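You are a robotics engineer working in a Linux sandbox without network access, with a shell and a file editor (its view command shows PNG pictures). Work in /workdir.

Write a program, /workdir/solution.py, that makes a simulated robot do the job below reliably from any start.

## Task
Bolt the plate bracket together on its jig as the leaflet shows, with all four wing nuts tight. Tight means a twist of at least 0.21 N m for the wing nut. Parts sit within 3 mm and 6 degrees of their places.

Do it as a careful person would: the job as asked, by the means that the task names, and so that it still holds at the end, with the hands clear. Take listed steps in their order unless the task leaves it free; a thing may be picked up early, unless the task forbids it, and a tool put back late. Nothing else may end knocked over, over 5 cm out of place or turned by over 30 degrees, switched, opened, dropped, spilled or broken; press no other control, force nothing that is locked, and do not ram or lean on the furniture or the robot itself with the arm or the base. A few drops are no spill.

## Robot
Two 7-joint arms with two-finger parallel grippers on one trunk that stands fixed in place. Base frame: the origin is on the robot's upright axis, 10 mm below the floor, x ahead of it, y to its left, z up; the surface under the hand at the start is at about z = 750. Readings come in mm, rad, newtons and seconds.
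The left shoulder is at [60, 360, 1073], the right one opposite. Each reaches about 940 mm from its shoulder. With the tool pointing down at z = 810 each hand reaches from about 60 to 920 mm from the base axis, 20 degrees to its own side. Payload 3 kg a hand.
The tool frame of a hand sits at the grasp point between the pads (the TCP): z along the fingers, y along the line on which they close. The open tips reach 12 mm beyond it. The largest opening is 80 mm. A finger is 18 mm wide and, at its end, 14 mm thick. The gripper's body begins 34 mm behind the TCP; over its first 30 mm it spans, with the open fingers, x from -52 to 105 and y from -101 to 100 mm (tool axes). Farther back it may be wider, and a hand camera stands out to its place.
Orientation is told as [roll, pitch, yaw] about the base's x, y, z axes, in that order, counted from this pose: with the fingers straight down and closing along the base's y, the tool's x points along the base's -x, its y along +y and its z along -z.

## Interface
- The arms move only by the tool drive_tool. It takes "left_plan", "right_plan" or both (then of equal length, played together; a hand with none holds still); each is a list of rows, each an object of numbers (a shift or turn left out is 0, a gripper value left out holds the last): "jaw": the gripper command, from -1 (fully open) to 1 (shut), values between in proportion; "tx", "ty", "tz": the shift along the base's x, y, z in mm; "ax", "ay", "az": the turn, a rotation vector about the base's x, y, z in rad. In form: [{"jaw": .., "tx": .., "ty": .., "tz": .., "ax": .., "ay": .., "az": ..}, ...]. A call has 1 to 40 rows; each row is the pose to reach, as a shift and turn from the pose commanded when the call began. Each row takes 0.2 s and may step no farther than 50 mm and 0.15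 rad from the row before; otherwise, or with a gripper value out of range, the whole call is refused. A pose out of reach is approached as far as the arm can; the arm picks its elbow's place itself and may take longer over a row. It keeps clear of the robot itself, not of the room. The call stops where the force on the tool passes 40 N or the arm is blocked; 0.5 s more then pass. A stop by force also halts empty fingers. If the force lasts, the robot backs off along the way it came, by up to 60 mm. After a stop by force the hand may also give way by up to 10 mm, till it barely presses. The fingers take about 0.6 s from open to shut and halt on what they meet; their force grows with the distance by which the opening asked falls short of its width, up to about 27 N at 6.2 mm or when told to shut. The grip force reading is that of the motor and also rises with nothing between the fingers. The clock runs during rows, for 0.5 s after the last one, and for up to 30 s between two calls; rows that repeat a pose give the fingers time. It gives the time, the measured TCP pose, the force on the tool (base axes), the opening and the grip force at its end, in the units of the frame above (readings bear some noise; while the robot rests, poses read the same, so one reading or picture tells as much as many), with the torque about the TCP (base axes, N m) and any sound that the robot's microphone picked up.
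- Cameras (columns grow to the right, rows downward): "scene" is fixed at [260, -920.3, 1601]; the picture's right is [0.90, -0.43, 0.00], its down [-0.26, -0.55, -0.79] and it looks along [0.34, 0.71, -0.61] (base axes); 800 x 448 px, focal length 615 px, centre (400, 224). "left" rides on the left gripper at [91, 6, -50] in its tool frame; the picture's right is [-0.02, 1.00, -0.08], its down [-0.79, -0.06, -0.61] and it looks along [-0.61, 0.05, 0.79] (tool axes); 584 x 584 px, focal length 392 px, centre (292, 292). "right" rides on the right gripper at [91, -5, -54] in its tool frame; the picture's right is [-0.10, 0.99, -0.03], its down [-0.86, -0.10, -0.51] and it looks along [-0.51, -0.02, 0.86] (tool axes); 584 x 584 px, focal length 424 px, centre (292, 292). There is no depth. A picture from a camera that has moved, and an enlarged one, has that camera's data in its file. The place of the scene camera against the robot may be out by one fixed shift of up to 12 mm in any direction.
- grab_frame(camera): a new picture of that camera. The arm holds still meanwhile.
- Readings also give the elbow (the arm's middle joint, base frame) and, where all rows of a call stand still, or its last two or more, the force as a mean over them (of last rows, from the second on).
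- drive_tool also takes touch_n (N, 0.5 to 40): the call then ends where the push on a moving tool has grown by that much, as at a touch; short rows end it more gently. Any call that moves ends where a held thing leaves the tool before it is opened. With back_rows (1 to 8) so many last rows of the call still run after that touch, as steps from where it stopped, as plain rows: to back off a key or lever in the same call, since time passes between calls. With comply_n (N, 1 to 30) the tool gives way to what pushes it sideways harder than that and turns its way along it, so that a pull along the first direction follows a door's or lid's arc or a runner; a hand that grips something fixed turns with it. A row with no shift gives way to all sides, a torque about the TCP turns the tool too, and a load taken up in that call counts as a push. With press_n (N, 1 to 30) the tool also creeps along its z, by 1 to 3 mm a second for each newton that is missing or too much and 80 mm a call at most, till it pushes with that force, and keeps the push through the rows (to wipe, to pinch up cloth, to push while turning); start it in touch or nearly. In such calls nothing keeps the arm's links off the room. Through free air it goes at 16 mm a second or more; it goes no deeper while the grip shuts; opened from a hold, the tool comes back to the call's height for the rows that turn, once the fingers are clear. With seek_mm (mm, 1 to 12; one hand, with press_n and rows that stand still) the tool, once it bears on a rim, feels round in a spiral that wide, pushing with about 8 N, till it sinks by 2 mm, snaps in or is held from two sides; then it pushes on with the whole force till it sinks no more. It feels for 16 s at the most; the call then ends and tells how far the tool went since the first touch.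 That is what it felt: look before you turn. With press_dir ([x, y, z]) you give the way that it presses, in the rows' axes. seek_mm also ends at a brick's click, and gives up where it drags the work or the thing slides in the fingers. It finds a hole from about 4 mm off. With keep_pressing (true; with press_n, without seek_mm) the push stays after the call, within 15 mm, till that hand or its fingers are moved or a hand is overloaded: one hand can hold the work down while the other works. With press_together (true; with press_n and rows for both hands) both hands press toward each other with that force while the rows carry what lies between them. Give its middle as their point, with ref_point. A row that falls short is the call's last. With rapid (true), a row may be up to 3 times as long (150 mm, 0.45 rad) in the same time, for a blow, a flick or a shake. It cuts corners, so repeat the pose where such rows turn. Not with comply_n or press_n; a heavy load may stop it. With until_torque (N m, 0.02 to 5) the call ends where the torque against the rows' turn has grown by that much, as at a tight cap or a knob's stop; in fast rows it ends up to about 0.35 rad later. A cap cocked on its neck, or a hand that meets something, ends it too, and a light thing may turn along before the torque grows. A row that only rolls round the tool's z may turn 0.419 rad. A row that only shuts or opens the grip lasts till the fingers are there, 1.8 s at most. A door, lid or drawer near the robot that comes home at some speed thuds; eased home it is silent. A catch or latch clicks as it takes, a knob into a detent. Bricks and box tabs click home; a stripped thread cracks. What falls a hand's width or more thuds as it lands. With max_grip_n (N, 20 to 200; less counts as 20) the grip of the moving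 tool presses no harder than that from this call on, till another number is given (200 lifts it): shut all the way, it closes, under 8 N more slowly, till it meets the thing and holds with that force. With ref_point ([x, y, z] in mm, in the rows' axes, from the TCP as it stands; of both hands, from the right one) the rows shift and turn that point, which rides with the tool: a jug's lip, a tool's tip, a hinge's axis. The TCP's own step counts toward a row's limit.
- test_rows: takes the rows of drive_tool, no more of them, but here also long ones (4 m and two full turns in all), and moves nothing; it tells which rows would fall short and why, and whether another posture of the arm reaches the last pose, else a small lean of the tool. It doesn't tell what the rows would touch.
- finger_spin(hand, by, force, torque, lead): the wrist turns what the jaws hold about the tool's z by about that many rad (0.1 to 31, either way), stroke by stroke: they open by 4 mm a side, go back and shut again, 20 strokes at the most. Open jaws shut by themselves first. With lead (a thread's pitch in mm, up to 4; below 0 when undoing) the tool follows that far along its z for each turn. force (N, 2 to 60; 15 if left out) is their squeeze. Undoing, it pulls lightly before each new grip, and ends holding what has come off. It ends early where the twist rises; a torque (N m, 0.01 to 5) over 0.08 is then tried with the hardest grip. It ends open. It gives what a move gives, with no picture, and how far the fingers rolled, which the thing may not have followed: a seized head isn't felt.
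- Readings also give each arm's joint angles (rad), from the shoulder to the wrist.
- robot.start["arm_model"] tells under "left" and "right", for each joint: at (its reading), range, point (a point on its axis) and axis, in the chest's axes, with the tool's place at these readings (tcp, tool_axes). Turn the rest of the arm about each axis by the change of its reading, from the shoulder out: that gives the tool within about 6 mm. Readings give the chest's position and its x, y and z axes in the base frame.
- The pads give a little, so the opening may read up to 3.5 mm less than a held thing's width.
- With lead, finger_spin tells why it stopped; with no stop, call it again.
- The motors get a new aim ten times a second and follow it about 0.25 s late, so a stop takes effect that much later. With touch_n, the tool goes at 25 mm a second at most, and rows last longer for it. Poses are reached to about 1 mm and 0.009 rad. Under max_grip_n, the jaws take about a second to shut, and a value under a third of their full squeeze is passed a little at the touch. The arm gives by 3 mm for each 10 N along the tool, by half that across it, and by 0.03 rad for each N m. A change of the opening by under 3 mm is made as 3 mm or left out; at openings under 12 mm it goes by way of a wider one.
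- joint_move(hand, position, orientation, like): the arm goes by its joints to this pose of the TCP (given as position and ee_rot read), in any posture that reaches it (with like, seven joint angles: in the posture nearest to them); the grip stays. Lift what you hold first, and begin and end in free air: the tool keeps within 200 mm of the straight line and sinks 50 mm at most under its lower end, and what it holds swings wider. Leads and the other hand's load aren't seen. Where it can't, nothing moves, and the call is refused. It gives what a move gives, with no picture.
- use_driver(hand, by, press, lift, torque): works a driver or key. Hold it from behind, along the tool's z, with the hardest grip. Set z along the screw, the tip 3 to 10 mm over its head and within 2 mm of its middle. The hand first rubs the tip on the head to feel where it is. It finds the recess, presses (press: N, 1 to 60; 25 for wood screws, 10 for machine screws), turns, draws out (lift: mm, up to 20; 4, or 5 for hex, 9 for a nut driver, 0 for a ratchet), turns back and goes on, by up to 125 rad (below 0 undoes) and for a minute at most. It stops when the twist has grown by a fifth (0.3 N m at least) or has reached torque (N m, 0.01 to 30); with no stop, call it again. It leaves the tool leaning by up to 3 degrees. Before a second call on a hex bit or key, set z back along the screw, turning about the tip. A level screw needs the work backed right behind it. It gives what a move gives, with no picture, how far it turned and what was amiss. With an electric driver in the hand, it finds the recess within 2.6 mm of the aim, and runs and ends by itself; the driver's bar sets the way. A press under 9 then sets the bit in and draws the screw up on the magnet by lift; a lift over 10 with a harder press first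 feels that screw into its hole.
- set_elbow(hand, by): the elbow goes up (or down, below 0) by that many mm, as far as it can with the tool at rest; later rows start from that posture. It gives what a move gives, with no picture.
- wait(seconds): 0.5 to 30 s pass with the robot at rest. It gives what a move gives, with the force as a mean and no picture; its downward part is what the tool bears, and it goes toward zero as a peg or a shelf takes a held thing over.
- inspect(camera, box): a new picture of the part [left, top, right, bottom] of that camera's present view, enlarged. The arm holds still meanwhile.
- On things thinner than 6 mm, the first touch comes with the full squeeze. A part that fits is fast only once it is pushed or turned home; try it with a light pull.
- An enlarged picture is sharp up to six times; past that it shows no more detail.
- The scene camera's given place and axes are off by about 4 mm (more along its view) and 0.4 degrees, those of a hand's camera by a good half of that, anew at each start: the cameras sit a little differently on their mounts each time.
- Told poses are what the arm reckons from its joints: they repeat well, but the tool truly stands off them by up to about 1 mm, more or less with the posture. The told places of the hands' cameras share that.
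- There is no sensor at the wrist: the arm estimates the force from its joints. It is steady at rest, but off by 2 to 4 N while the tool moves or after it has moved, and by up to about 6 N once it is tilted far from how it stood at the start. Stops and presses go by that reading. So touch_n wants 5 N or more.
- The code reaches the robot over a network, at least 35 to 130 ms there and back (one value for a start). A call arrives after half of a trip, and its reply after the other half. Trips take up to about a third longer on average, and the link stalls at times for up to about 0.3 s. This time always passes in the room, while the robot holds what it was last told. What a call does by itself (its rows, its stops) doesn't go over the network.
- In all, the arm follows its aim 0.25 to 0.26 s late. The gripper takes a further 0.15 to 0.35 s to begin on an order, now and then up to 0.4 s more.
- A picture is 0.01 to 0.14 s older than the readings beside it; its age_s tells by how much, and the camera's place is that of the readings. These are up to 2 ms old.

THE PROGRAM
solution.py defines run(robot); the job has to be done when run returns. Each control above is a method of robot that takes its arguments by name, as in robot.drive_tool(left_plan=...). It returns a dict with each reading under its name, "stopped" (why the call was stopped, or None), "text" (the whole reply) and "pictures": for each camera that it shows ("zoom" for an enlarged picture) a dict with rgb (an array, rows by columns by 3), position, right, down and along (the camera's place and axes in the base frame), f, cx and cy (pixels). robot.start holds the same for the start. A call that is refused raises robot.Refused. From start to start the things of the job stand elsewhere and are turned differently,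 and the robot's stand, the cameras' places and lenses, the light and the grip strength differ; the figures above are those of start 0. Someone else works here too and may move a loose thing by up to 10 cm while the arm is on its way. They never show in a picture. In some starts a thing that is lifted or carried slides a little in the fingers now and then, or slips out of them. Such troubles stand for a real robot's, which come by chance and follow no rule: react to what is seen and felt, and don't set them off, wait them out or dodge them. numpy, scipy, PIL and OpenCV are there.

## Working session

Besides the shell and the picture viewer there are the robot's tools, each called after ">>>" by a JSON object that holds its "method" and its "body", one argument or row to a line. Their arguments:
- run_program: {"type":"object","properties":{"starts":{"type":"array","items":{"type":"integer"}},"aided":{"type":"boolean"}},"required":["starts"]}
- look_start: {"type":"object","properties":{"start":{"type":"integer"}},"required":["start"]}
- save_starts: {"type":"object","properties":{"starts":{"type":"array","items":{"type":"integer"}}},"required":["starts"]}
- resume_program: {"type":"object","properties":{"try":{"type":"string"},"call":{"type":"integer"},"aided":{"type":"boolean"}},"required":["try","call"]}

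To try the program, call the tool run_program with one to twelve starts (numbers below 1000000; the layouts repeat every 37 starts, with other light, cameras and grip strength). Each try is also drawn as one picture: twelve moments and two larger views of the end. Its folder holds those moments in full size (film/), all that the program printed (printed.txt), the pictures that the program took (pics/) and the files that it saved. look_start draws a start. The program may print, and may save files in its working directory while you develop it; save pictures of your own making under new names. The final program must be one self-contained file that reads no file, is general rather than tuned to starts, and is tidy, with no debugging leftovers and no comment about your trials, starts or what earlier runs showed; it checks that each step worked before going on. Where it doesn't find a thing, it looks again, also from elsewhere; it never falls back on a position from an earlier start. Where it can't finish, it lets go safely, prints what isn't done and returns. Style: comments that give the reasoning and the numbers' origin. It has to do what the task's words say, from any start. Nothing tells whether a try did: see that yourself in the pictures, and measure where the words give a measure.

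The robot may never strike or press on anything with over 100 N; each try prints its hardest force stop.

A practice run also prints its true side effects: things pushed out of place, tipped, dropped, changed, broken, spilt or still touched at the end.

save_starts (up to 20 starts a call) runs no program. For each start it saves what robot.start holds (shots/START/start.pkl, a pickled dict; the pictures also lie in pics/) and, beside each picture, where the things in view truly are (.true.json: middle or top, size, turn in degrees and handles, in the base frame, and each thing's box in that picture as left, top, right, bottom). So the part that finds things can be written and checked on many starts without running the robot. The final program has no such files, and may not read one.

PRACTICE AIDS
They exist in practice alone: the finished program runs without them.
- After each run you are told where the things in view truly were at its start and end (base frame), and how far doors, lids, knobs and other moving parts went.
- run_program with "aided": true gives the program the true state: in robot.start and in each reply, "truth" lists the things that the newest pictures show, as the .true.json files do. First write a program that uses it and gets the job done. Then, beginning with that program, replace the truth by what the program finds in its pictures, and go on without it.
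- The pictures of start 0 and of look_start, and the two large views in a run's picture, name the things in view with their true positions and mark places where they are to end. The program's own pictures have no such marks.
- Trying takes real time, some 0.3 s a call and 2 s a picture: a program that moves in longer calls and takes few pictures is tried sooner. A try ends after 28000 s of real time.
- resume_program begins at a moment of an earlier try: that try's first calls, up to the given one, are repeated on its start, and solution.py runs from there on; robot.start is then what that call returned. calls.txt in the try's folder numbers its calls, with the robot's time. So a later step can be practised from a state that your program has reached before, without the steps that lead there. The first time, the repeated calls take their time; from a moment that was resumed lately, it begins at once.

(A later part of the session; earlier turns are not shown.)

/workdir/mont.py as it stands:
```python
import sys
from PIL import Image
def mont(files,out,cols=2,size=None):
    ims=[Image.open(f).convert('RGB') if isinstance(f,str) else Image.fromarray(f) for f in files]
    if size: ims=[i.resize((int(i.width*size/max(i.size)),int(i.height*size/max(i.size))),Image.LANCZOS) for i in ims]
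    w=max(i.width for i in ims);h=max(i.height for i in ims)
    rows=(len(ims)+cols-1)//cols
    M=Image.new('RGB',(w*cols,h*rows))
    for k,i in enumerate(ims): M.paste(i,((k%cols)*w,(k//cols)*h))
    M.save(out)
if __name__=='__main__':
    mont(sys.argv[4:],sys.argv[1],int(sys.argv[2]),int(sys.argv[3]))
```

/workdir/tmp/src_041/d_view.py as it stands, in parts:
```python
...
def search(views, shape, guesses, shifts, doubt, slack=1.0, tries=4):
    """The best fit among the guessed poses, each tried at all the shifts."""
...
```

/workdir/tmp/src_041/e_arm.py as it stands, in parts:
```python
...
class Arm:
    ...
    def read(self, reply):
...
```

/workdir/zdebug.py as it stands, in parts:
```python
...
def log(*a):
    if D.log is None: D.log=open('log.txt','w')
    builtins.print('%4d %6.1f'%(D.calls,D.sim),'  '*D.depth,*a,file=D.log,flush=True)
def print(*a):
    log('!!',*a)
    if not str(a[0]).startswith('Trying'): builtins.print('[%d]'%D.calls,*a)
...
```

```bash
cd /workdir && for s in 148 150 151 152 153 156 158 159 161 163 167; do echo "== $s"; grep -h '!! Try' runs/041_start$s/log.txt | sed -E 's/ +[0-9.]+ +!! Trying again://' | cut -c1-110 | awk '{k=$0; sub(/^ *[0-9]+ /,"",k); if (k==p) {n++; l=$1} else {if(n) print "   x"n" ..",l; n=0; print}; p=k} END{if(n) print "   x"n" ..",l}'; done
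```

```text
== 148
 245 the liner isn't as it was seen.
 421 the spacer didn't go down onto its seat.
 518 the washer has slid in the fingers.
 539 the left arm was stopped on its way up: stopped in row 4 (left hand): the held thing left the tool; the c
 617 the right arm was stopped on its way up: stopped in row 6 (right hand): the held thing left the tool; the
 688 the right arm was stopped on its way: stopped in row 7 (right hand): the held thing left the tool; the co
 834 no washer was found that can be taken.
   x1 .. 899
 922 the washer has slid in the fingers.
1114 the right arm was stopped on its way up: stopped in row 5 (right hand): the held thing left the tool; the
1214 the right arm was stopped on its way up: stopped in row 7 (right hand): the held thing left the tool; the
1270 no wing nut was found that can be taken.
   x11 .. 1899
== 150
 163 the bolt has slid in the fingers.
 229 the liner isn't as it was seen.
 267 the left arm was stopped on its way: stopped in row 4 (left hand): the held thing left the tool; the comm
 283 the fingers didn't take the spacer as planned.
 415 the plate isn't as it was seen.
 763 the right arm was stopped on its way: stopped in row 17 (right hand): the held thing left the tool; the c
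 801 the left arm was stopped on its way: stopped in row 10 (left hand): the held thing left the tool; the com
== 151
 176 the left arm was stopped on its way: stopped in row 7 (left hand): the held thing left the tool; the comm
 211 no liner is where one was seen.
 240 no liner was found that can be taken.
 261 the fingers didn't take the liner as planned.
 297 the fingers met something on their way to the liner.
   x4 .. 379
 396 the fingers didn't take the liner as planned.
 418 the fingers met something on their way to the liner.
   x1 .. 434
== 152
 167 the bolt has slid in the fingers.
 260 the left arm was stopped on its way up: stopped in row 5 (left hand): the held thing left the tool; the c
 424 the left arm was stopped on its way: stopped in row 6 (left hand): the held thing left the tool; the comm
== 153
 467 the right arm was stopped on its way: stopped in row 26 (right hand): the held thing left the tool; the c
 485 the left arm was stopped on its way up: stopped in row 5 (left hand): the held thing left the tool; the c
 587 the left arm was stopped on its way: stopped in row 10 (left hand): the held thing left the tool; the com
== 156
 394 no spacer was found that can be taken.
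   x11 .. 1066
1214 the left arm was stopped on its way: stopped in row 20 (left hand): the held thing left the tool; the com
1234 the left arm was stopped on its way up: stopped in row 7 (left hand): the held thing left the tool; the c
   x1 .. 1352
1391 the left arm was stopped on its way: stopped in row 5 (left hand): the held thing left the tool; the comm
== 158
 365 the washer didn't go down onto its seat.
 710 the fingers met something on their way to the wing nut.
   x13 .. 914
== 159
== 161
 112 the bolt has slid in the fingers.
   x2 .. 182
== 163
== 167
 400 the wing nut isn't where it was let go.
   x1 .. 640
```

```bash
free -m; cat /sys/fs/cgroup/memory.max /sys/fs/cgroup/memory.peak /sys/fs/cgroup/memory.events 2>&1 | head -12; cat /sys/fs/cgroup/memory/memory.limit_in_bytes /sys/fs/cgroup/memory/memory.oom_control 2>&1 | head -5; df -h /workdir | tail -1; du -sh /workdir/runs
```

```text
               total        used        free      shared  buff/cache   available
Mem:            3984         396        3245          13         600        3588
Swap:              0           0           0
cat: /sys/fs/cgroup/memory.max: No such file or directory
cat: /sys/fs/cgroup/memory.peak: No such file or directory
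cat: /sys/fs/cgroup/memory.events: No such file or directory
9223372036854771712
oom_kill_disable 0
under_oom 0
oom_kill 0
/dev/vda        252G  9.8G   72G  13% /
8.2G	/workdir/runs
```

```bash
cd /workdir && W=260 ./lg 041 158 700 760; Q=' ' ./tr 041 158 705 712
```

```text
701 measure -> left [-1.1 29.9 52.12] t0.7 y-149.6 [0.78]
701 note_fitted -> wing nut 18 real 2036
701 choose wing nut [90. 50.2]
701 move -> shift wing nut at [120.1 -190.1 -2.51] t83.7 y-69.2 cost 9.2 grip 4.8 R [106.0 -185.0 13.02] lean18 roll-35
706 measure -> right [119.3 -189.4 -0.78] t84.2 y-68.2 [0.83]
706 move -> shift wing nut at [119.3 -189.4 -2.51] t84.2 y-68.2 cost 9.2 grip 4.7 R [105.2 -184.6 13.02] lean18 roll-34
710 lower -> 4.2 R [105.2 -184.6 13.02] lean18 roll-34
710 !! Trying again: the fingers met something on their way to the wing nut.
713 see_jig -> right [-1.7 2.8 -0. ] t0.0 y0.0 [0.89]
717 measure -> right [119.3 -189.2 -0.88] t84.4 y-68.0 [0.83]
717 choose wing nut [90. 50.2]
717 move -> shift wing nut at [119.3 -189.2 -2.52] t84.4 y-68.0 cost 10.2 grip 5.7 R [105.1 -184.5 13.02] lean18 roll-34
721 measure -> right [119.3 -189.2 -0.85] t84.2 y-68.3 [0.85]
721 move -> shift wing nut at [119.3 -189.2 -2.51] t84.2 y-68.3 cost 10.2 grip 5.7 R [105.1 -184.4 13.02] lean18 roll-34
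725 lower -> 4.0 R [105.1 -184.4 13.02] lean18 roll-34
725 !! Trying again: the fingers met something on their way to the wing nut.
728 see_jig -> right [-1.3 2.6 -0. ] t0.0 y0.0 [0.98]
732 measure -> right [119.3 -189.1 -0.97] t84.3 y-68.2 [0.86]
732 choose wing nut [90. 50.2]
732 move -> shift wing nut at [119.3 -189.1 -2.51] t84.3 y-68.2 cost 11.2 grip 6.8 R [105.1 -184.3 13.02] lean18 roll-34
736 measure -> right [119.2 -189.0 -0.91] t84.4 y-68.1 [0.77]
736 move -> shift wing nut at [119.2 -189.0 -2.51] t84.4 y-68.1 cost 11.2 grip 6.8 R [105.0 -184.3 13.02] lean18 roll-34
740 . {'touch_n': 8.0} F [2.3, -0.4, 2.9] T [0.11, 0.08, -0.12] w 15.8 at [105.3 -183.9 16.95] ['stopped in row 5 (right hand): the force on the tool changed by as much as was asked
741 lower -> 3.9 R [105.0 -184.3 13.02] lean18 roll-34
741 !! Trying again: the fingers met something on their way to the wing nut.
744 see_jig -> right [-1.1 2.3 -0. ] t0.0 y0.0 [0.99]
748 measure -> right [119.3 -189.3 -0.8 ] t84.3 y-68.0 [0.83]
748 choose wing nut [90. 50.2]
748 move -> shift wing nut at [119.3 -189.3 -2.52] t84.3 y-68.0 cost 12.2 grip 7.7 R [105.1 -184.6 13.02] lean18 roll-34
752 measure -> right [119.2 -189.4 -0.66] t84.1 y-68.5 [0.76]
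752 move -> shift wing nut at [119.2 -189.4 -2.51] t84.1 y-68.5 cost 12.2 grip 7.7 R [105.1 -184.6 13.02] lean18 roll-34
752 nudge -> none
756 lower -> 3.9 R [105.1 -184.6 13.02] lean18 roll-34
756 !! Trying again: the fingers met something on their way to the wing nut.
759 see_jig -> right [-0.5 2.7 -0. ] t0.0 y0.1 [0.86]
705 1340.7 r at [77.3 -207.7 105.9] r0 err [-0.3 -0.1 -0.5] [-0. 0. -0.] F [2.6 -0.9 2.8] 0.07 w 69.4 q [0.6 1. -0.3 1.2 0.4 0.7 -0.2] 
707 1345.0 r at [105.4 -183.9 95.9] r-34 err [-0.3 -0.7 -0.3] [-0.1 0.2 0. ] F [2.1 -0.7 1.4] -0.05 w 15.8 q [0.7 1.2 -0.5 0.9 0.4 0.8 0.5] 
709 1346.6 r at [105.5 -184.5 27.4] r-34 err [-0.3 -0.1 -0.3] [-0. 0.1 -0.1] F [1.5 -1.4 1.7] 0.02 w 15.8 q [0.6 1.3 -0.5 0.8 0.4 0.8 0.5] 
710 1348.2 r at [105.4 -184.2 17.3] r-34 err [-0.2 -0.4 -4.2] [0.1 0.2 0. ] F [1.8 -3.1 7. ] 0.02 w 16.2 q [0.6 1.4 -0.5 0.8 0.4 0.8 0.6] 
711 1350.1 r at [105. -184.2 94.5] r-34 err [0.2 -0.4 -0.1] [-0. 0.2 -0. ] F [3.6 -1.9 0.7] 0.05 w 15.8 q [0.7 1.2 -0.5 0.9 0.4 0.8 0.5] 
712 1355.8 r at [-14.4 -101. 290.2] r95 err [-0.6 0.2 -0.1] [-0.2 -0.3 -0.1] F [2.1 -0.6 1.1] 0.04 w 70.2 q [0.6 0.6 -0.1 1.3 0.1 0.9 -1.7] 
```

View /workdir/runs/041_start158/film.png

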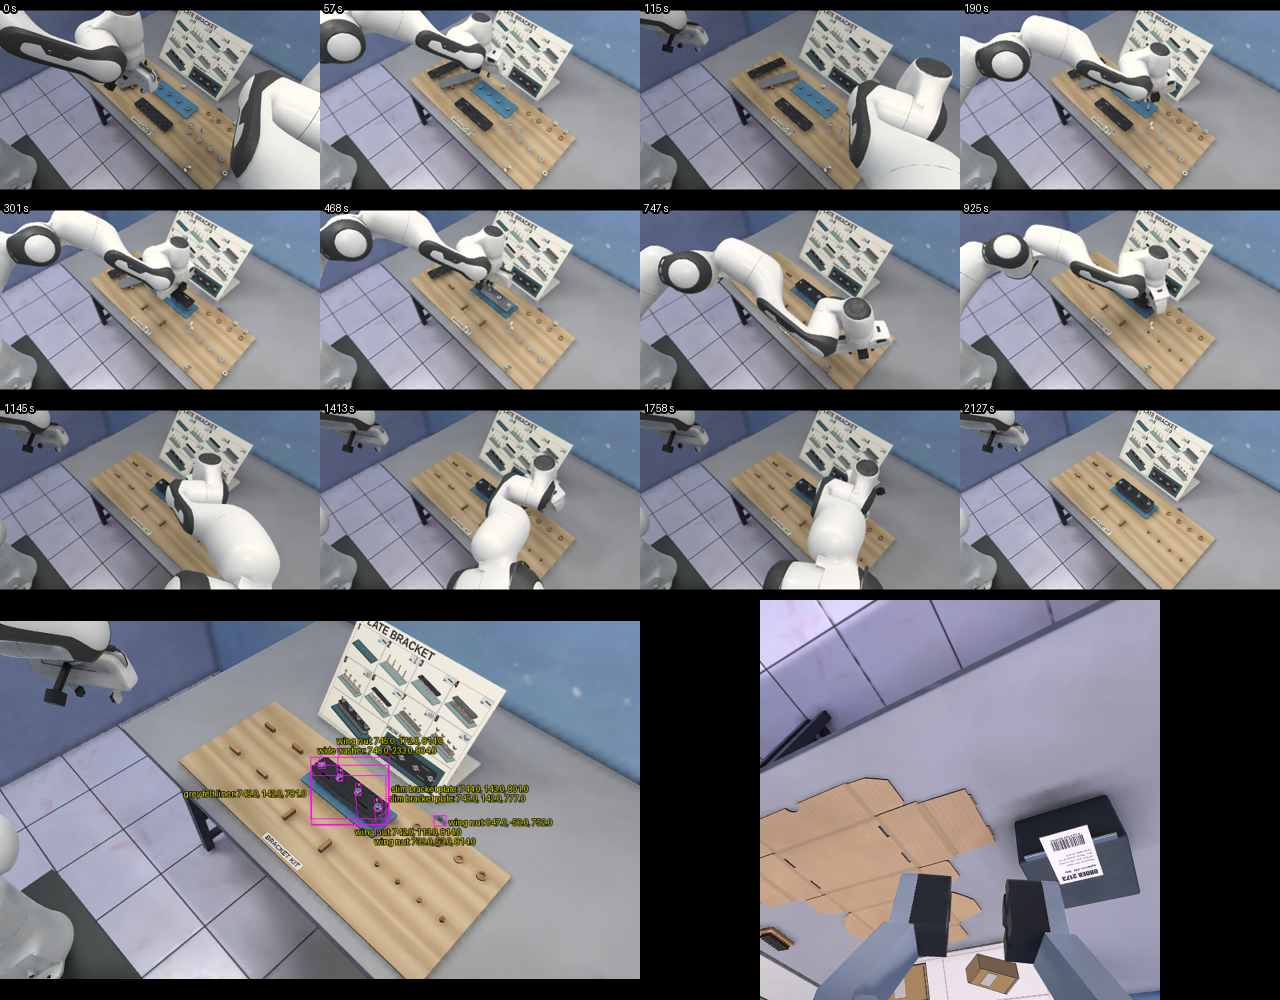

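```bash
cd /workdir && python3 mont.py tmp/m.png 3 500 runs/041_start158/d0704.jpg runs/041_start158/d0706.jpg runs/041_start158/d0708.jpg; grep -h "wing nut at \[ *1[12][0-9]" runs/0[234]*_start{10,47,84,121}/log.txt | cut -c1-190 | awk 'NR%6==1' | head -12; grep -h "identify.*wing nut \[ *1[12]" runs/041_start158/log.txt | cut -c1-200
```

```text
 425  894.3    move -> shift wing nut at [ 120.59 -189.69   -2.45] t84.1 y-69.1 cost 10.04 grip 5.67 R [ 113.46 -193.84    6.53] lean32 roll163 (1.7s)
  75  137.7    identify -> [ 114.25 -194.44   -0.77] wing nut [ 120.19 -190.15   -2.24] t83.7 y-69.2 [0.23, 0.35, 0.23, 0.87] (1.6s)grep: runs/0[234]*_start10/log.txt: No such file or directory
```

View /workdir/tmp/m.png

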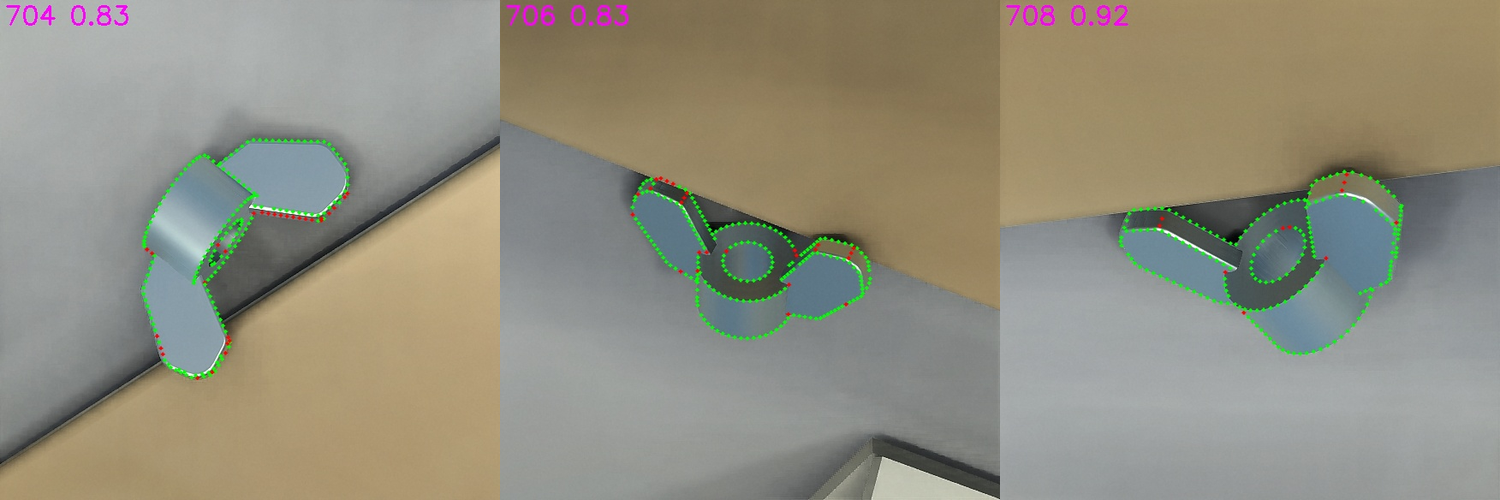

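```bash
cd /workdir && W=230 ./lg 041 151 170 300 "identify -> .* None\|survey" | head -70; grep -h "89 N" runs/041_start151/log.txt | head -1 | cut -c1-400
```

```text
172 lower -> 0.3 L [-36.8 314.8 20.64] lean0 roll-15
175 pick -> w 55.2 hold [0.4 -0.0 6.49]
176 . {} F [-2.2, -1.5, 0.8] T [-0.07, 0.08, 0.15] w 0.0 at [-23.9 200.3 91.04] ['stopped in row 7 (left hand): the held thing left the tool
176 !! Trying again: the left arm was stopped on its way: stopped in row 7 (left hand): the held thing left the tool
179 see_jig -> left [0.0 -0.1 0. ] t0.0 y-0.0 [0.76]
181 identify_sheet -> plate [-26.4 234.2 16.37] t5.9 y68.8 0.69
185 measure -> left [-26.9 233.6 18.52] t6.3 y69.0 [0.89]
185 choose plate [0. 21.6]
185 move -> fit plate at [-134.7 0.1 13.44] t0.6 y-180.0 cost 1.0 grip 0.4 L [-134.7 0.1 19.69] lean0 roll-79
185 move -> fit plate at [-26.9 233.6 18.29] t6.3 y69.0 cost 1.6 grip 1.3 L [-26.9 233.7 27.74] lean0 roll-33
189 measure -> left [-135.4 0.3 14.01] t0.3 y180.0 [0.92]
189 move -> fit plate at [-135.4 0.3 14.01] t0.3 y180.0 cost 1.0 grip 0.4 L [-135.4 0.3 20.36] lean0 roll-79
193 lower -> -0.2 L [-135.4 0.3 20.36] lean0 roll-79
196 pick -> w 54.9 hold [0.0 -0.0 6.07]
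198 check_hold -> [-0.1 -0.1 0.56] [-0.2 -0.0 0. ] [0.79]
199 line_up -> part at [-0.1 0.4 59.56] t0.1 y180.0 [0.79]
200 lower -> 0.1 L [-0.2 0.0 28.35] lean0 roll-82
203 note_fitted -> plate 5 real 475
203 fit -> ['[-0.8 0.1 21.67] t0.2 y179.9'] [0.81]
203 choose liner [0. 24.6]
203 move -> none
211 measure -> left None [0.36]
211 !! Trying again: no liner is where one was seen.
214 see_jig -> left [0.0 0.2 0. ] t0.0 y0.0 [0.76]
216 identify_sheet -> liner [-41.5 202.2 6.35] t3.4 y76.6 0.61
222 measure -> left [-43.6 200.4 14.45] t0.5 y77.1 [0.66]
222 choose liner [0. 24.6]
222 move -> none
226 measure -> left [-43.9 200.4 14.33] t0.6 y77.1 [0.6]
226 move -> none
226 move -> none
226 nudge -> L [-45.6 196.2 31.44] lean0 roll53 5 way [-19.4 4.4 -0.02]
229 lower -> 0.3 L [-45.6 196.2 31.44] lean0 roll53
230 . {'press_n': 5} F [1.8, -1.8, 2.2] T [0.04, 0.18, 0.16] w 0.0 at [-64.4 200.4 31.21] 
234 see_jig -> left [0.1 0.2 0. ] t0.0 y0.0 [0.76]
240 choose liner [0. 24.6]
240 !! Trying again: no liner was found that can be taken.
243 see_jig -> left [0.3 -0.1 0. ] t0.0 y0.0 [0.77]
245 identify_sheet -> liner [-57.5 206.5 13.84] t12.1 y76.7 0.56
249 measure -> left [-58.2 203.9 14.42] t0.6 y76.7 [0.58]
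249 choose liner [0. 24.6]
249 move -> shift liner at [-58.2 203.9 14.42] t0.6 y76.7 cost 6.0 grip 3.0 L [-150.6 225.8 24.85] lean1 roll-27
255 measure -> left [-58.1 203.9 14.38] t0.2 y76.8 [0.61]
255 move -> shift liner at [-58.1 203.9 14.38] t0.2 y76.8 cost 6.0 grip 3.0 L [-150.6 225.7 24.81] lean0 roll-27
259 lower -> 0.0 L [-150.6 225.7 24.81] lean0 roll-27
260 . {} F [0.9, -1.8, 0.6] T [0.18, 0.47, 0.14] w 27.7 at [-145.2 214.2 47.65] ['stops so far: 1, the hardest at 89 N', 'stopped in row 1 (left hand): the force on the tool passed its limit at 89 N (the readings are from after th
261 !! Trying again: the fingers didn't take the liner as planned.
264 see_jig -> left [0.3 0.2 0. ] t0.0 y0.0 [0.76]
270 measure -> left [-51.5 191.6 18.49] t15.2 y67.0 [0.79]
270 choose liner [0. 24.6]
270 move -> none
274 measure -> left [-51.4 191.7 18.49] t15.4 y67.0 [0.77]
274 move -> none
274 move -> none
274 nudge -> L [62.5 145.7 26.34] lean0 roll-116 None way [-37.0 15.1 -0.03]
277 lower -> 0.4 L [62.5 145.7 26.34] lean0 roll-116
282 see_jig -> left [0.1 0.2 0. ] t0.0 y0.0 [0.77]
284 identify_sheet -> liner [-81.3 211.2 15.19] t14.1 y63.4 0.79
288 measure -> left [-80.9 210.9 15.04] t14.5 y63.4 [0.88]
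288 choose liner [0. 24.6]
288 move -> shift liner at [-80.9 210.9 15.04] t14.5 y63.4 cost 5.8 grip 2.2 L [-160.1 249.6 13.12] lean6 roll-43
292 measure -> left [-81.0 211.1 14.84] t14.4 y63.4 [0.87]
292 move -> shift liner at [-81.0 211.1 14.84] t14.4 y63.4 cost 5.8 grip 2.2 L [-160.1 249.8 12.91] lean6 roll-43
296 . {'touch_n': 8.0} F [-2.1, -0.7, 4.5] T [0.07, 0.24, 0.19] w 61.9 at [-159.9 250.0 20.43] ['stops so far: 1, the hardest at 89 N', 'stopped in row 4 (left hand): the force on the tool changed by as much as was asked
297 . {'touch_n': 8.0} F [-1.6, -0.9, 2.8] T [0.14, 0.21, 0.14] w 61.9 at [-160.0 250.0 20.13] ['stops so far: 1, the hardest at 89 N', 'stopped in row 3 (left hand): the force on the tool changed by as much as was asked
297 lower -> 7.2 L [-160.1 249.8 12.91] lean6 roll-43
297 !! Trying again: the fingers met something on their way to the liner.
300 see_jig -> left [0.2 0.3 0. ] t0.0 y0.0 [0.76]
 260  528.9    . drive_tool {} F [0.9, -1.8, 0.6] T [0.18, 0.47, 0.14] w 27.7 at [-145.28  214.25   47.65] ['stops so far: 1, the hardest at 89 N', 'stopped in row 1 (left hand): the force on the tool passed its limit at 89 N (the readings are from after the ']
```

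View /workdir/runs/041_start151/film.png

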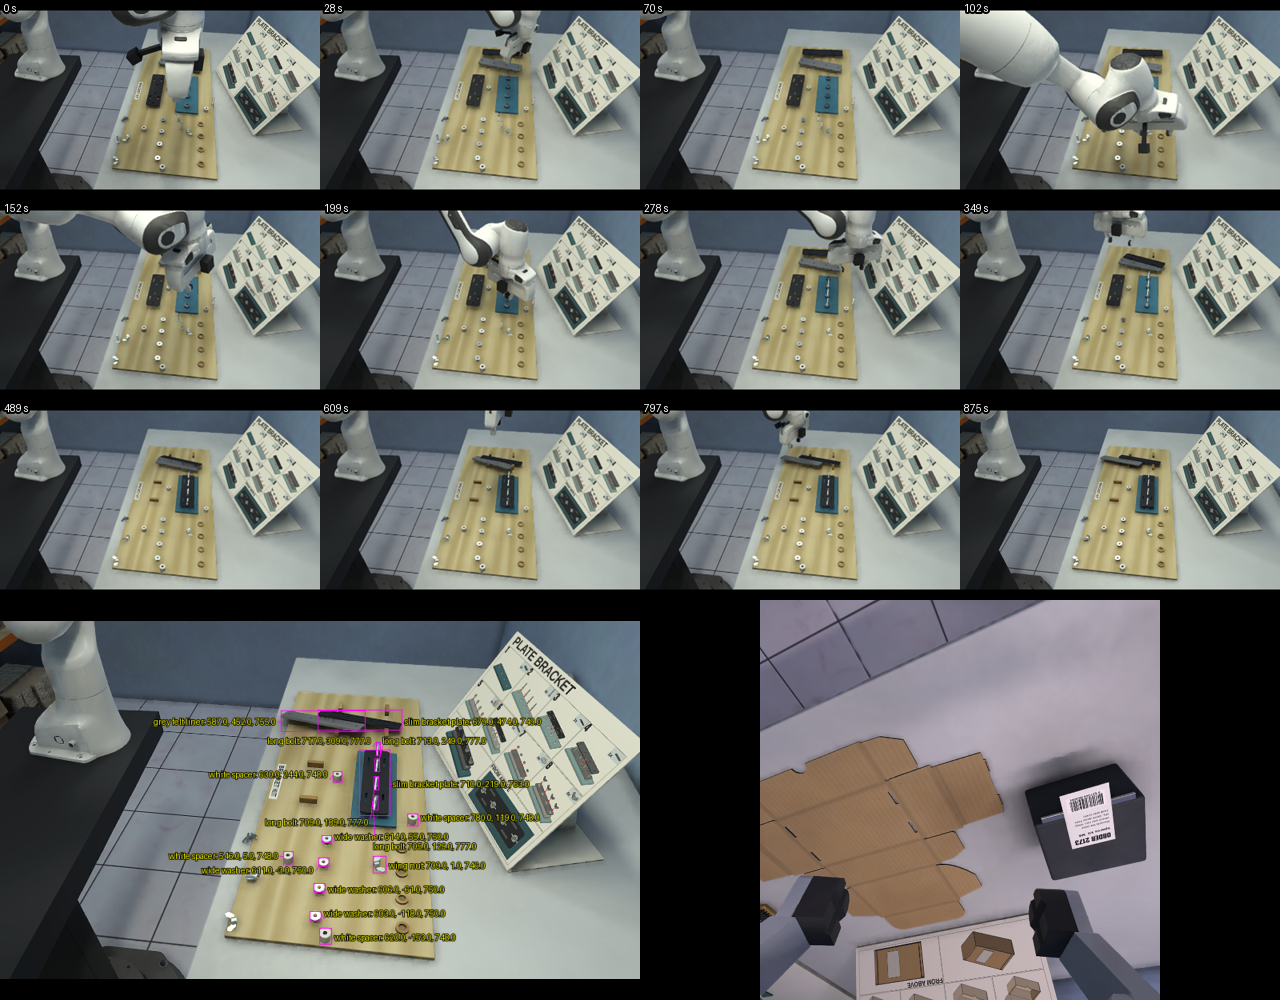

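```bash
cd /workdir && W=200 ./lg 041 148 1095 1116 "survey\|stroke\|until_torque" | tail -14; echo ...; W=200 ./lg 041 148 1117 1275 "survey $\|stroke\|until_torque" | tail -48
```

```text
1099 fit -> ['[0.7 -30.5 52.38] t0.5 y170.8'] [0.85]
1099 choose wing nut [-30. 50.2]
1103 measure -> right [1.0 -30.0 51.95] t1.8 y1.0 [0.74]
1103 note_fitted -> wing nut 17 real 2305
1103 choose wing nut [30. 50.2]
1103 move -> stand up wing nut at [-160.2 -372.6 6.6 ] t90.8 y27.8 cost 2.4 grip 0.0 R [-138.8 -381.1 13.02] lean14 roll139
1103 move -> stand up wing nut at [-234.3 -285.7 -1.87] t82.1 y131.9 cost 3.4 grip 0.2 R [-213.9 -284.1 11.21] lean0 roll171
1107 measure -> right [-159.3 -369.7 6.22] t90.1 y27.8 [0.84]
1107 move -> stand up wing nut at [-159.3 -369.7 6.51] t90.1 y27.8 cost 2.6 grip 0.0 R [-163.7 -391.6 14.62] lean14 roll79
1111 lower -> 0.4 R [-163.7 -391.6 14.62] lean14 roll79
1114 . {} F [-2.7, -0.5, -1.6] T [-0.16, -0.14, -0.12] w 0.0 at [-164.1 -391.9 64.24] ['stopped in row 5 (right hand): the held thing left the tool
1114 !! Trying again: the right arm was stopped on its way up: stopped in row 5 (right hand): the held thing left the tool
...
1117 see_jig -> right [1.7 -0.1 0. ] t0.0 y0.0 [0.97]
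1117 survey -> ['wing nut']
1120 identify -> [-169.4 -439.3 -0.75] wing nut [-169.6 -435.7 -2.53] t90.0 y15.6 [0.85]
1120 survey -> []
1120 choose wing nut [30. 50.2]
1120 move -> stand up wing nut at [-234.3 -285.7 -1.87] t82.1 y131.9 cost 3.4 grip 0.2 R [-213.9 -284.1 11.21] lean0 roll171
1120 move -> stand up wing nut at [-169.6 -435.7 -2.69] t90.0 y15.6 cost 2.4 grip 0.0 R [-151.1 -448.6 5.13] lean14 roll135
1124 measure -> right [-170.0 -435.1 -3.07] t89.8 y16.0 [0.86]
1124 move -> stand up wing nut at [-170.0 -435.1 -2.7 ] t89.8 y16.0 cost 2.5 grip 0.0 R [-151.7 -447.8 5.65] lean14 roll136
1128 lower -> -0.1 R [-151.7 -447.8 5.65] lean14 roll136
1131 pick -> w 8.0 hold [-18.8 3.0 13.38]
1133 check_hold -> [0.0 0.5 0.13] [-0.2 -0.3 -0.24] [0.76]
1135 lower -> -0.0 R [-182.5 -131.3 27.18] lean61 roll134
1138 identify -> [-180.0 -140. 10.96] wing nut [-180.6 -134.4 0.3 ] t1.7 y88.5 [0.85]
1138 choose wing nut [30. 50.2]
1138 move -> fit wing nut at [-180.6 -134.4 0.19] t1.7 y88.5 cost 1.0 grip 0.0 L [-180.6 -134.1 16.51] lean0 roll-148
1144 measure -> left [-180.3 -133.7 -0.04] t0.5 y88.2 [0.83]
1144 move -> fit wing nut at [-180.3 -133.7 0.06] t0.5 y88.2 cost 1.1 grip 0.0 L [-180.4 -133.6 16.79] lean0 roll-148
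1148 lower -> -0.3 L [-180.4 -133.6 16.79] lean0 roll-148
1151 pick -> w 31.5 hold [-0.4 0.0 16.42]
1153 check_hold -> [-0. -0.0 -0.82] [0.0 0.0 0.01] [0.9]
1155 line_up -> part at [0.8 30.9 59.13] t0.2 y-33.0 [0.9, 0.72]
1198 fit -> ['[1.8 31.2 52.72] t0.6 y41.1'] [0.79]
1198 choose wing nut [30. 50.2]
1202 measure -> left [1.0 30.6 52.02] t0.0 y-128.3 [0.74]
1202 note_fitted -> wing nut 18 real 2590
1202 choose wing nut [90. 50.2]
1202 move -> stand up wing nut at [-234.3 -285.7 -1.87] t82.1 y131.9 cost 3.4 grip 0.2 R [-213.9 -284.1 11.21] lean0 roll171
1207 measure -> right [-234.9 -283.1 -3.02] t81.1 y129.1 [0.84]
1207 move -> stand up wing nut at [-234.9 -283.1 -3.02] t81.1 y129.1 cost 3.3 grip 0.1 R [-214.7 -282.1 11.21] lean0 roll168
1211 lower -> 0.8 R [-214.7 -282.1 11.21] lean0 roll168
1214 . {} F [-1.7, 1.0, -2.0] T [-0.34, -0.04, -0.17] w 0.0 at [-215.3 -282.4 100.62] ['stopped in row 7 (right hand): the held thing left the tool
1214 !! Trying again: the right arm was stopped on its way up: stopped in row 7 (right hand): the held thing left the tool
1217 see_jig -> right [1.4 -0.1 0. ] t0.0 y0.1 [0.97]
1217 survey -> ['wing nut']
1222 identify -> [-221.0 -387.0 8.26] None [0.36]
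1225 identify -> [-79.0 -341.4 8.38] None [0.2]
1270 survey -> ['wing nut']
1270 choose wing nut [90. 50.2]
1270 !! Trying again: no wing nut was found that can be taken.
1273 see_jig -> left [2.7 1.2 0. ] t0.0 y0.1 [0.98]
1273 survey -> ['wing nut']
```

View /workdir/runs/041_start148/film.png

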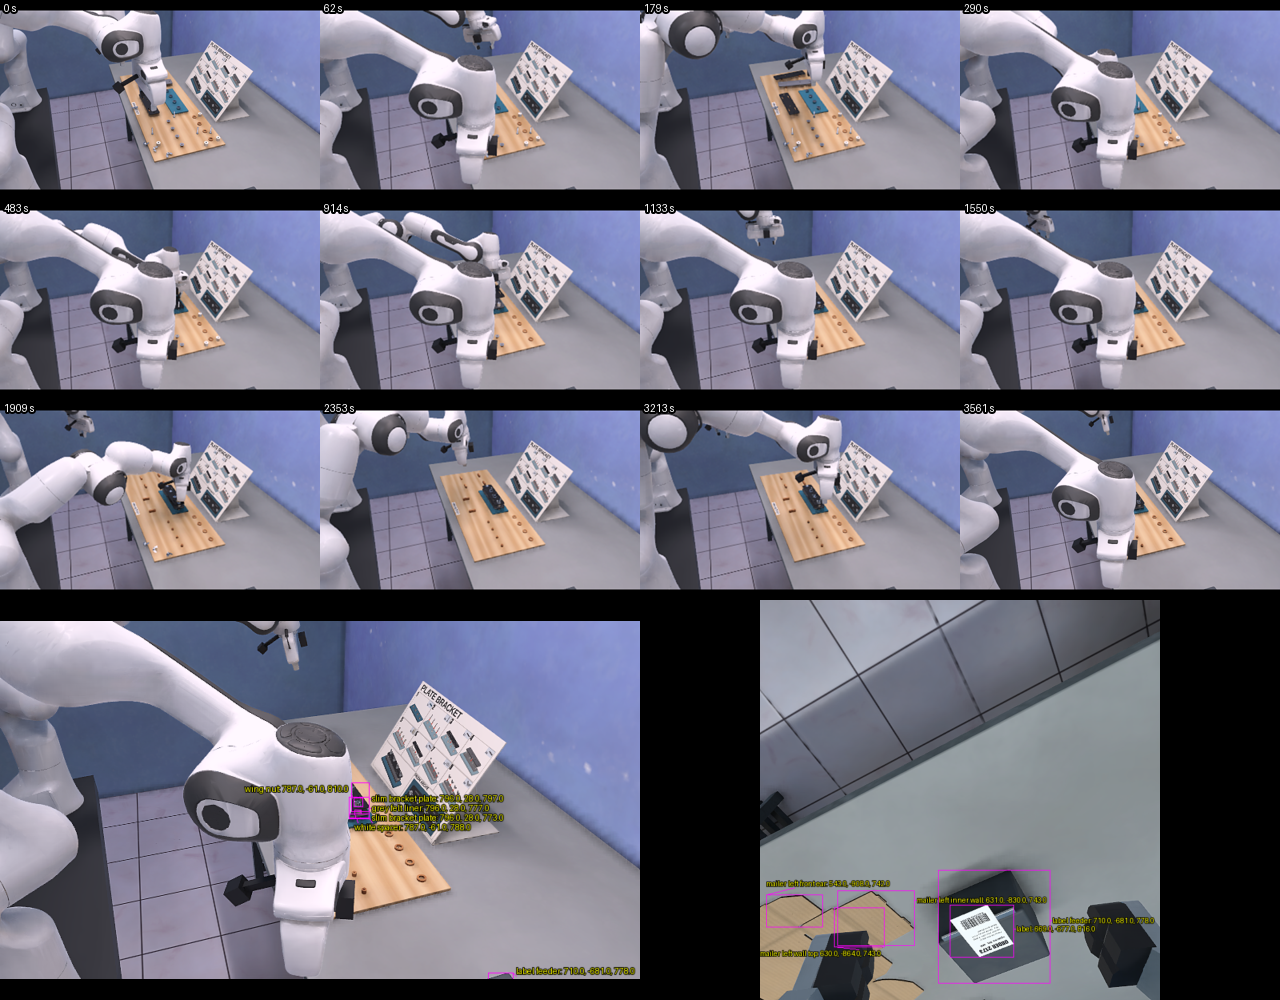

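```bash
cd /workdir && cat > slips.py <<'E'
import re,glob,sys,numpy as np
for f in sorted(glob.glob(f'/workdir/runs/{sys.argv[1]}/log.txt')):
    L=open(f).read().split('\n');kind=None;use=None
    for i,l in enumerate(L):
        m=re.search(r'move -> (fit|shift|stand up) (.*?) at',l)
        if m: kind=m[2];use=m[1]
        if '. drive_tool' in l and 'left the tool' in l and 'until_torque' not in l and '!! Try' in ''.join(L[i:i+3]):
            p=np.array(re.search(r' at \[(.*?)\]',l)[1].split(),float);q=None
            for k in L[i+1:]:
                m=re.search(r'(?:identify -> \[.*?\]|sheet ->) '+kind+r' \[(.*?)\] t([\d.]+)',k)
                if m: q=np.array(m[1].split(),float);t=m[2];n=int(k.split()[0])-int(l.split()[0]);break
            print(f.split('/')[3],l.split()[0],kind,p.round(),'->',None if q is None else '%s t%s d=%.0f calls %d'%(q.round(),t,np.linalg.norm((q-p)[:2]),n))
E
python3 slips.py '0[34]1_*' | sort -k3,3 -s; W=200 ./lg 041 156 40 420 "survey $\|stroke\|until_torque\|move ->\|lower\|pick\|check_hold\|line_up\|fit ->\|choose\|note_f" | grep -v "measure.*t0\.[0-9] " | head -50
```

```text
031_start118 122 bolt [-140. -223.  114.] -> [-132. -208.    5.] t86.9 d=16 calls 6
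031_start118 164 bolt [ -74. -396.  115.] -> [ -58. -396.   -3.] t94.4 d=16 calls 6
041_start151 176 plate [-24. 200.  91.] -> [-26. 234.  16.] t5.9 d=34 calls 5
041_start150 267 spacer [ -96. -222.   94.] -> [-135. -275.    0.] t0.2 d=65 calls 6
041_start152 260 spacer [-184.   87.   61.] -> [-184.   87.    0.] t0.7 d=0 calls 6
031_start117 424 washer [ -58. -205.   91.] -> [ -70. -261.    0.] t1.2 d=57 calls 6
041_start148 539 washer [-124.  -60.   51.] -> [-116. -103.    1.] t4.3 d=43 calls 155
041_start148 617 washer [ -84. -229.   92.] -> [-116. -103.    1.] t4.3 d=131 calls 77
041_start148 688 washer [-127.  -60.   91.] -> [-116. -103.    1.] t4.3 d=44 calls 6
041_start152 424 washer [ -57. -195.   91.] -> [ -69. -251.    1.] t2.1 d=57 calls 6
031_start115 382 wing nut [-164. -266.  102.] -> [-155. -288.    7.] t89.9 d=23 calls 6
031_start115 632 wing nut [  14. -250.   96.] -> [  38. -207.   10.] t119.2 d=49 calls 6
031_start115 850 wing nut [-105.    0.   17.] -> [-75.  -3.   7.] t90.3 d=30 calls 11
031_start117 465 wing nut [-181. -179.   34.] -> [-186. -179.    0.] t0.1 d=5 calls 7
031_start118 635 wing nut [-205.  -91.   98.] -> [-183. -106.   11.] t121.7 d=26 calls 7
031_start118 654 wing nut [-180. -254.  104.] -> [-108. -314.    0.] t1.6 d=95 calls 6
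031_start118 727 wing nut [-167. -100.   91.] -> [-188. -101.   10.] t121.5 d=21 calls 7
031_start119 499 wing nut [-190. -221.  120.] -> [-176. -228.   10.] t121.7 d=15 calls 8
031_start119 589 wing nut [-176.  -49.  101.] -> [-193.  -74.   10.] t120.3 d=30 calls 6
031_start119 797 wing nut [-230. -191.   17.] -> [ -16. -176.    7.] t89.7 d=214 calls 83
031_start120 435 wing nut [-130. -241.   52.] -> [-140. -242.   10.] t121.3 d=10 calls 6
031_start120 509 wing nut [-183. -120.   35.] -> [-185. -121.   10.] t121.8 d=2 calls 6
031_start120 757 wing nut [  65. -196.   64.] -> [  63. -213.    3.] t27.3 d=17 calls 6
041_start148 1114 wing nut [-164. -392.   64.] -> [-170. -436.   -3.] t90.0 d=44 calls 6
041_start148 1214 wing nut [-215. -282.  101.] -> None
041_start150 763 wing nut [-130. -156.  100.] -> [ -88. -204.    7.] t89.3 d=63 calls 7
041_start150 801 wing nut [-23.  62.  97.] -> [-59.  24.   7.] t90.0 d=53 calls 18
041_start153 467 wing nut [-189.    3.  109.] -> [-212.   59.   10.] t118.4 d=60 calls 7
041_start153 485 wing nut [-216. -155.   69.] -> [-214. -164.   12.] t129.6 d=9 calls 6
041_start153 587 wing nut [-135.   21.   98.] -> [-188.   26.    7.] t89.8 d=54 calls 9
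041_start156 1214 wing nut [-182. -233.  106.] -> [-175. -239.    7.] t90.0 d=9 calls 8
041_start156 1234 wing nut [-171. -216.   93.] -> [-169. -256.    7.] t90.0 d=41 calls 8
041_start156 1352 wing nut [-184. -304.   97.] -> [-206. -355.   17.] t179.7 d=55 calls 8
041_start156 1391 wing nut [-124.  -13.   96.] -> [-127.   35.   10.] t117.5 d=48 calls 6
53 calibrate -> [672.7 -292.0 756.91] [1.5 0.5 -1.34] [1.0 1.3 -1.55]
71 see_jig -> right [0.6 0.0 0. ] t0.0 y-0.1 [0.81]
71 survey -> ['bolt', 'spacer', 'washer', 'wing nut']
74 identify -> [-68.1 -397.6 -0.73] bolt [-68.0 -397.5 -8.95] t0.3 y40.7 [0.86, 0.43, 0.19, 0.39]
75 identify -> [-63.9 -374.0 8.31] bolt [-64.2 -373.8 0.18] t0.3 y28.0 [0.9, 0.37, 0.21, 0.29]
76 identify -> [-2.9 -308.1 8.33] bolt [0.9 -306.2 0.05] t0.2 y2.8 [0.86, 0.23, 0.14, 0.36]
77 identify -> [-4.9 -277.8 8.33] wing nut [-4.7 -282.7 6.9 ] t90.1 y179.3 [0.31, 0.46, 0.36, 0.93]
78 identify -> [-135.9 -361.6 8.3 ] wing nut [-136.4 -355.8 6.8 ] t91.6 y28.1 [0.32, 0.39, 0.19, 0.93]
81 identify -> [-205.9 -318.4 8.25] wing nut [-201.2 -316.2 6.5 ] t89.8 y-71.0 [0.34, 0.41, 0.3, 0.83]
82 identify -> [-214.1 -354.6 8.24] spacer [-219.6 -355.4 0.22] t0.2 y3.1 [0.32, 0.99, 0.83, 0.32]
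83 identify -> [-251.9 -275.4 -0.96] spacer [-255.2 -270.1 -0.12] t89.8 y-80.6 [0.23, 0.97, 0.32, 0.28]
90 identify -> [-168.0 -155.9 8.3 ] spacer [-168.5 -156.7 0.47] t0.4 y7.8 [0.2, 0.98, 0.81, 0.32]
91 identify -> [-235.2 -195.5 -0.87] wing nut [-236.0 -189.6 -1.9 ] t86.0 y37.7 [0.33, 0.43, 0.31, 0.76]
94 identify -> [117.2 -190.5 -0.67] bolt [115.3 -190.6 -8.66] t0.5 y46.4 [0.89, 0.33, 0.2, 0.36]
99 identify -> [-208.2 30.3 8.36] None [0.35, 0.61, 0.24, 0.33]
107 identify -> [-126.2 186.5 23.77] None [0.29, 0.25, 0.1, 0.23]
118 identify -> [-160.7 100.8 13.4 ] None [0.14, 0.29, 0.2, 0.18]
138 survey -> ['spacer']
296 measure -> left [-255.5 -269.9 -0.66] t90.4 y-103.5 [0.9]
313 identify -> [-179.9 -120.2 11.74] spacer [-184.1 -121.8 0.3 ] t0.6 y-0.2 [0.95]
332 survey -> ['spacer']
342 identify -> [180.7 -255.6 -0.82] None [0.44, 0.25, 0.27]
362 identify -> [188.0 157. -0.59] None [0.32, 0.11, 0.22]
366 identify -> [25.4 -391.4 -0.98] None [0.17, 0.07, 0.1]
377 identify -> [-119.3 -370.1 8.2 ] wing nut [-135.2 -356.0 6.6 ] t89.9 y27.9 [0.26, 0.23, 0.82]
386 identify -> [-82.8 283.6 25.61] None [0.2, 0.08, 0.2]
394 survey -> ['spacer']
394 !! Trying again: no spacer was found that can be taken.
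397 see_jig -> left [0.5 -0.6 0. ] t0.0 y-0.0 [0.74]
397 survey -> ['spacer']
406 identify -> [8.8 -280.4 8.36] wing nut [-2.8 -282.9 6.86] t90.2 y178.7 [0.31, 0.39, 0.88]
411 identify -> [-220.2 -317.5 8.27] wing nut [-201.2 -318.2 6.83] t88.1 y-70.3 [0.37, 0.36, 0.8]
```

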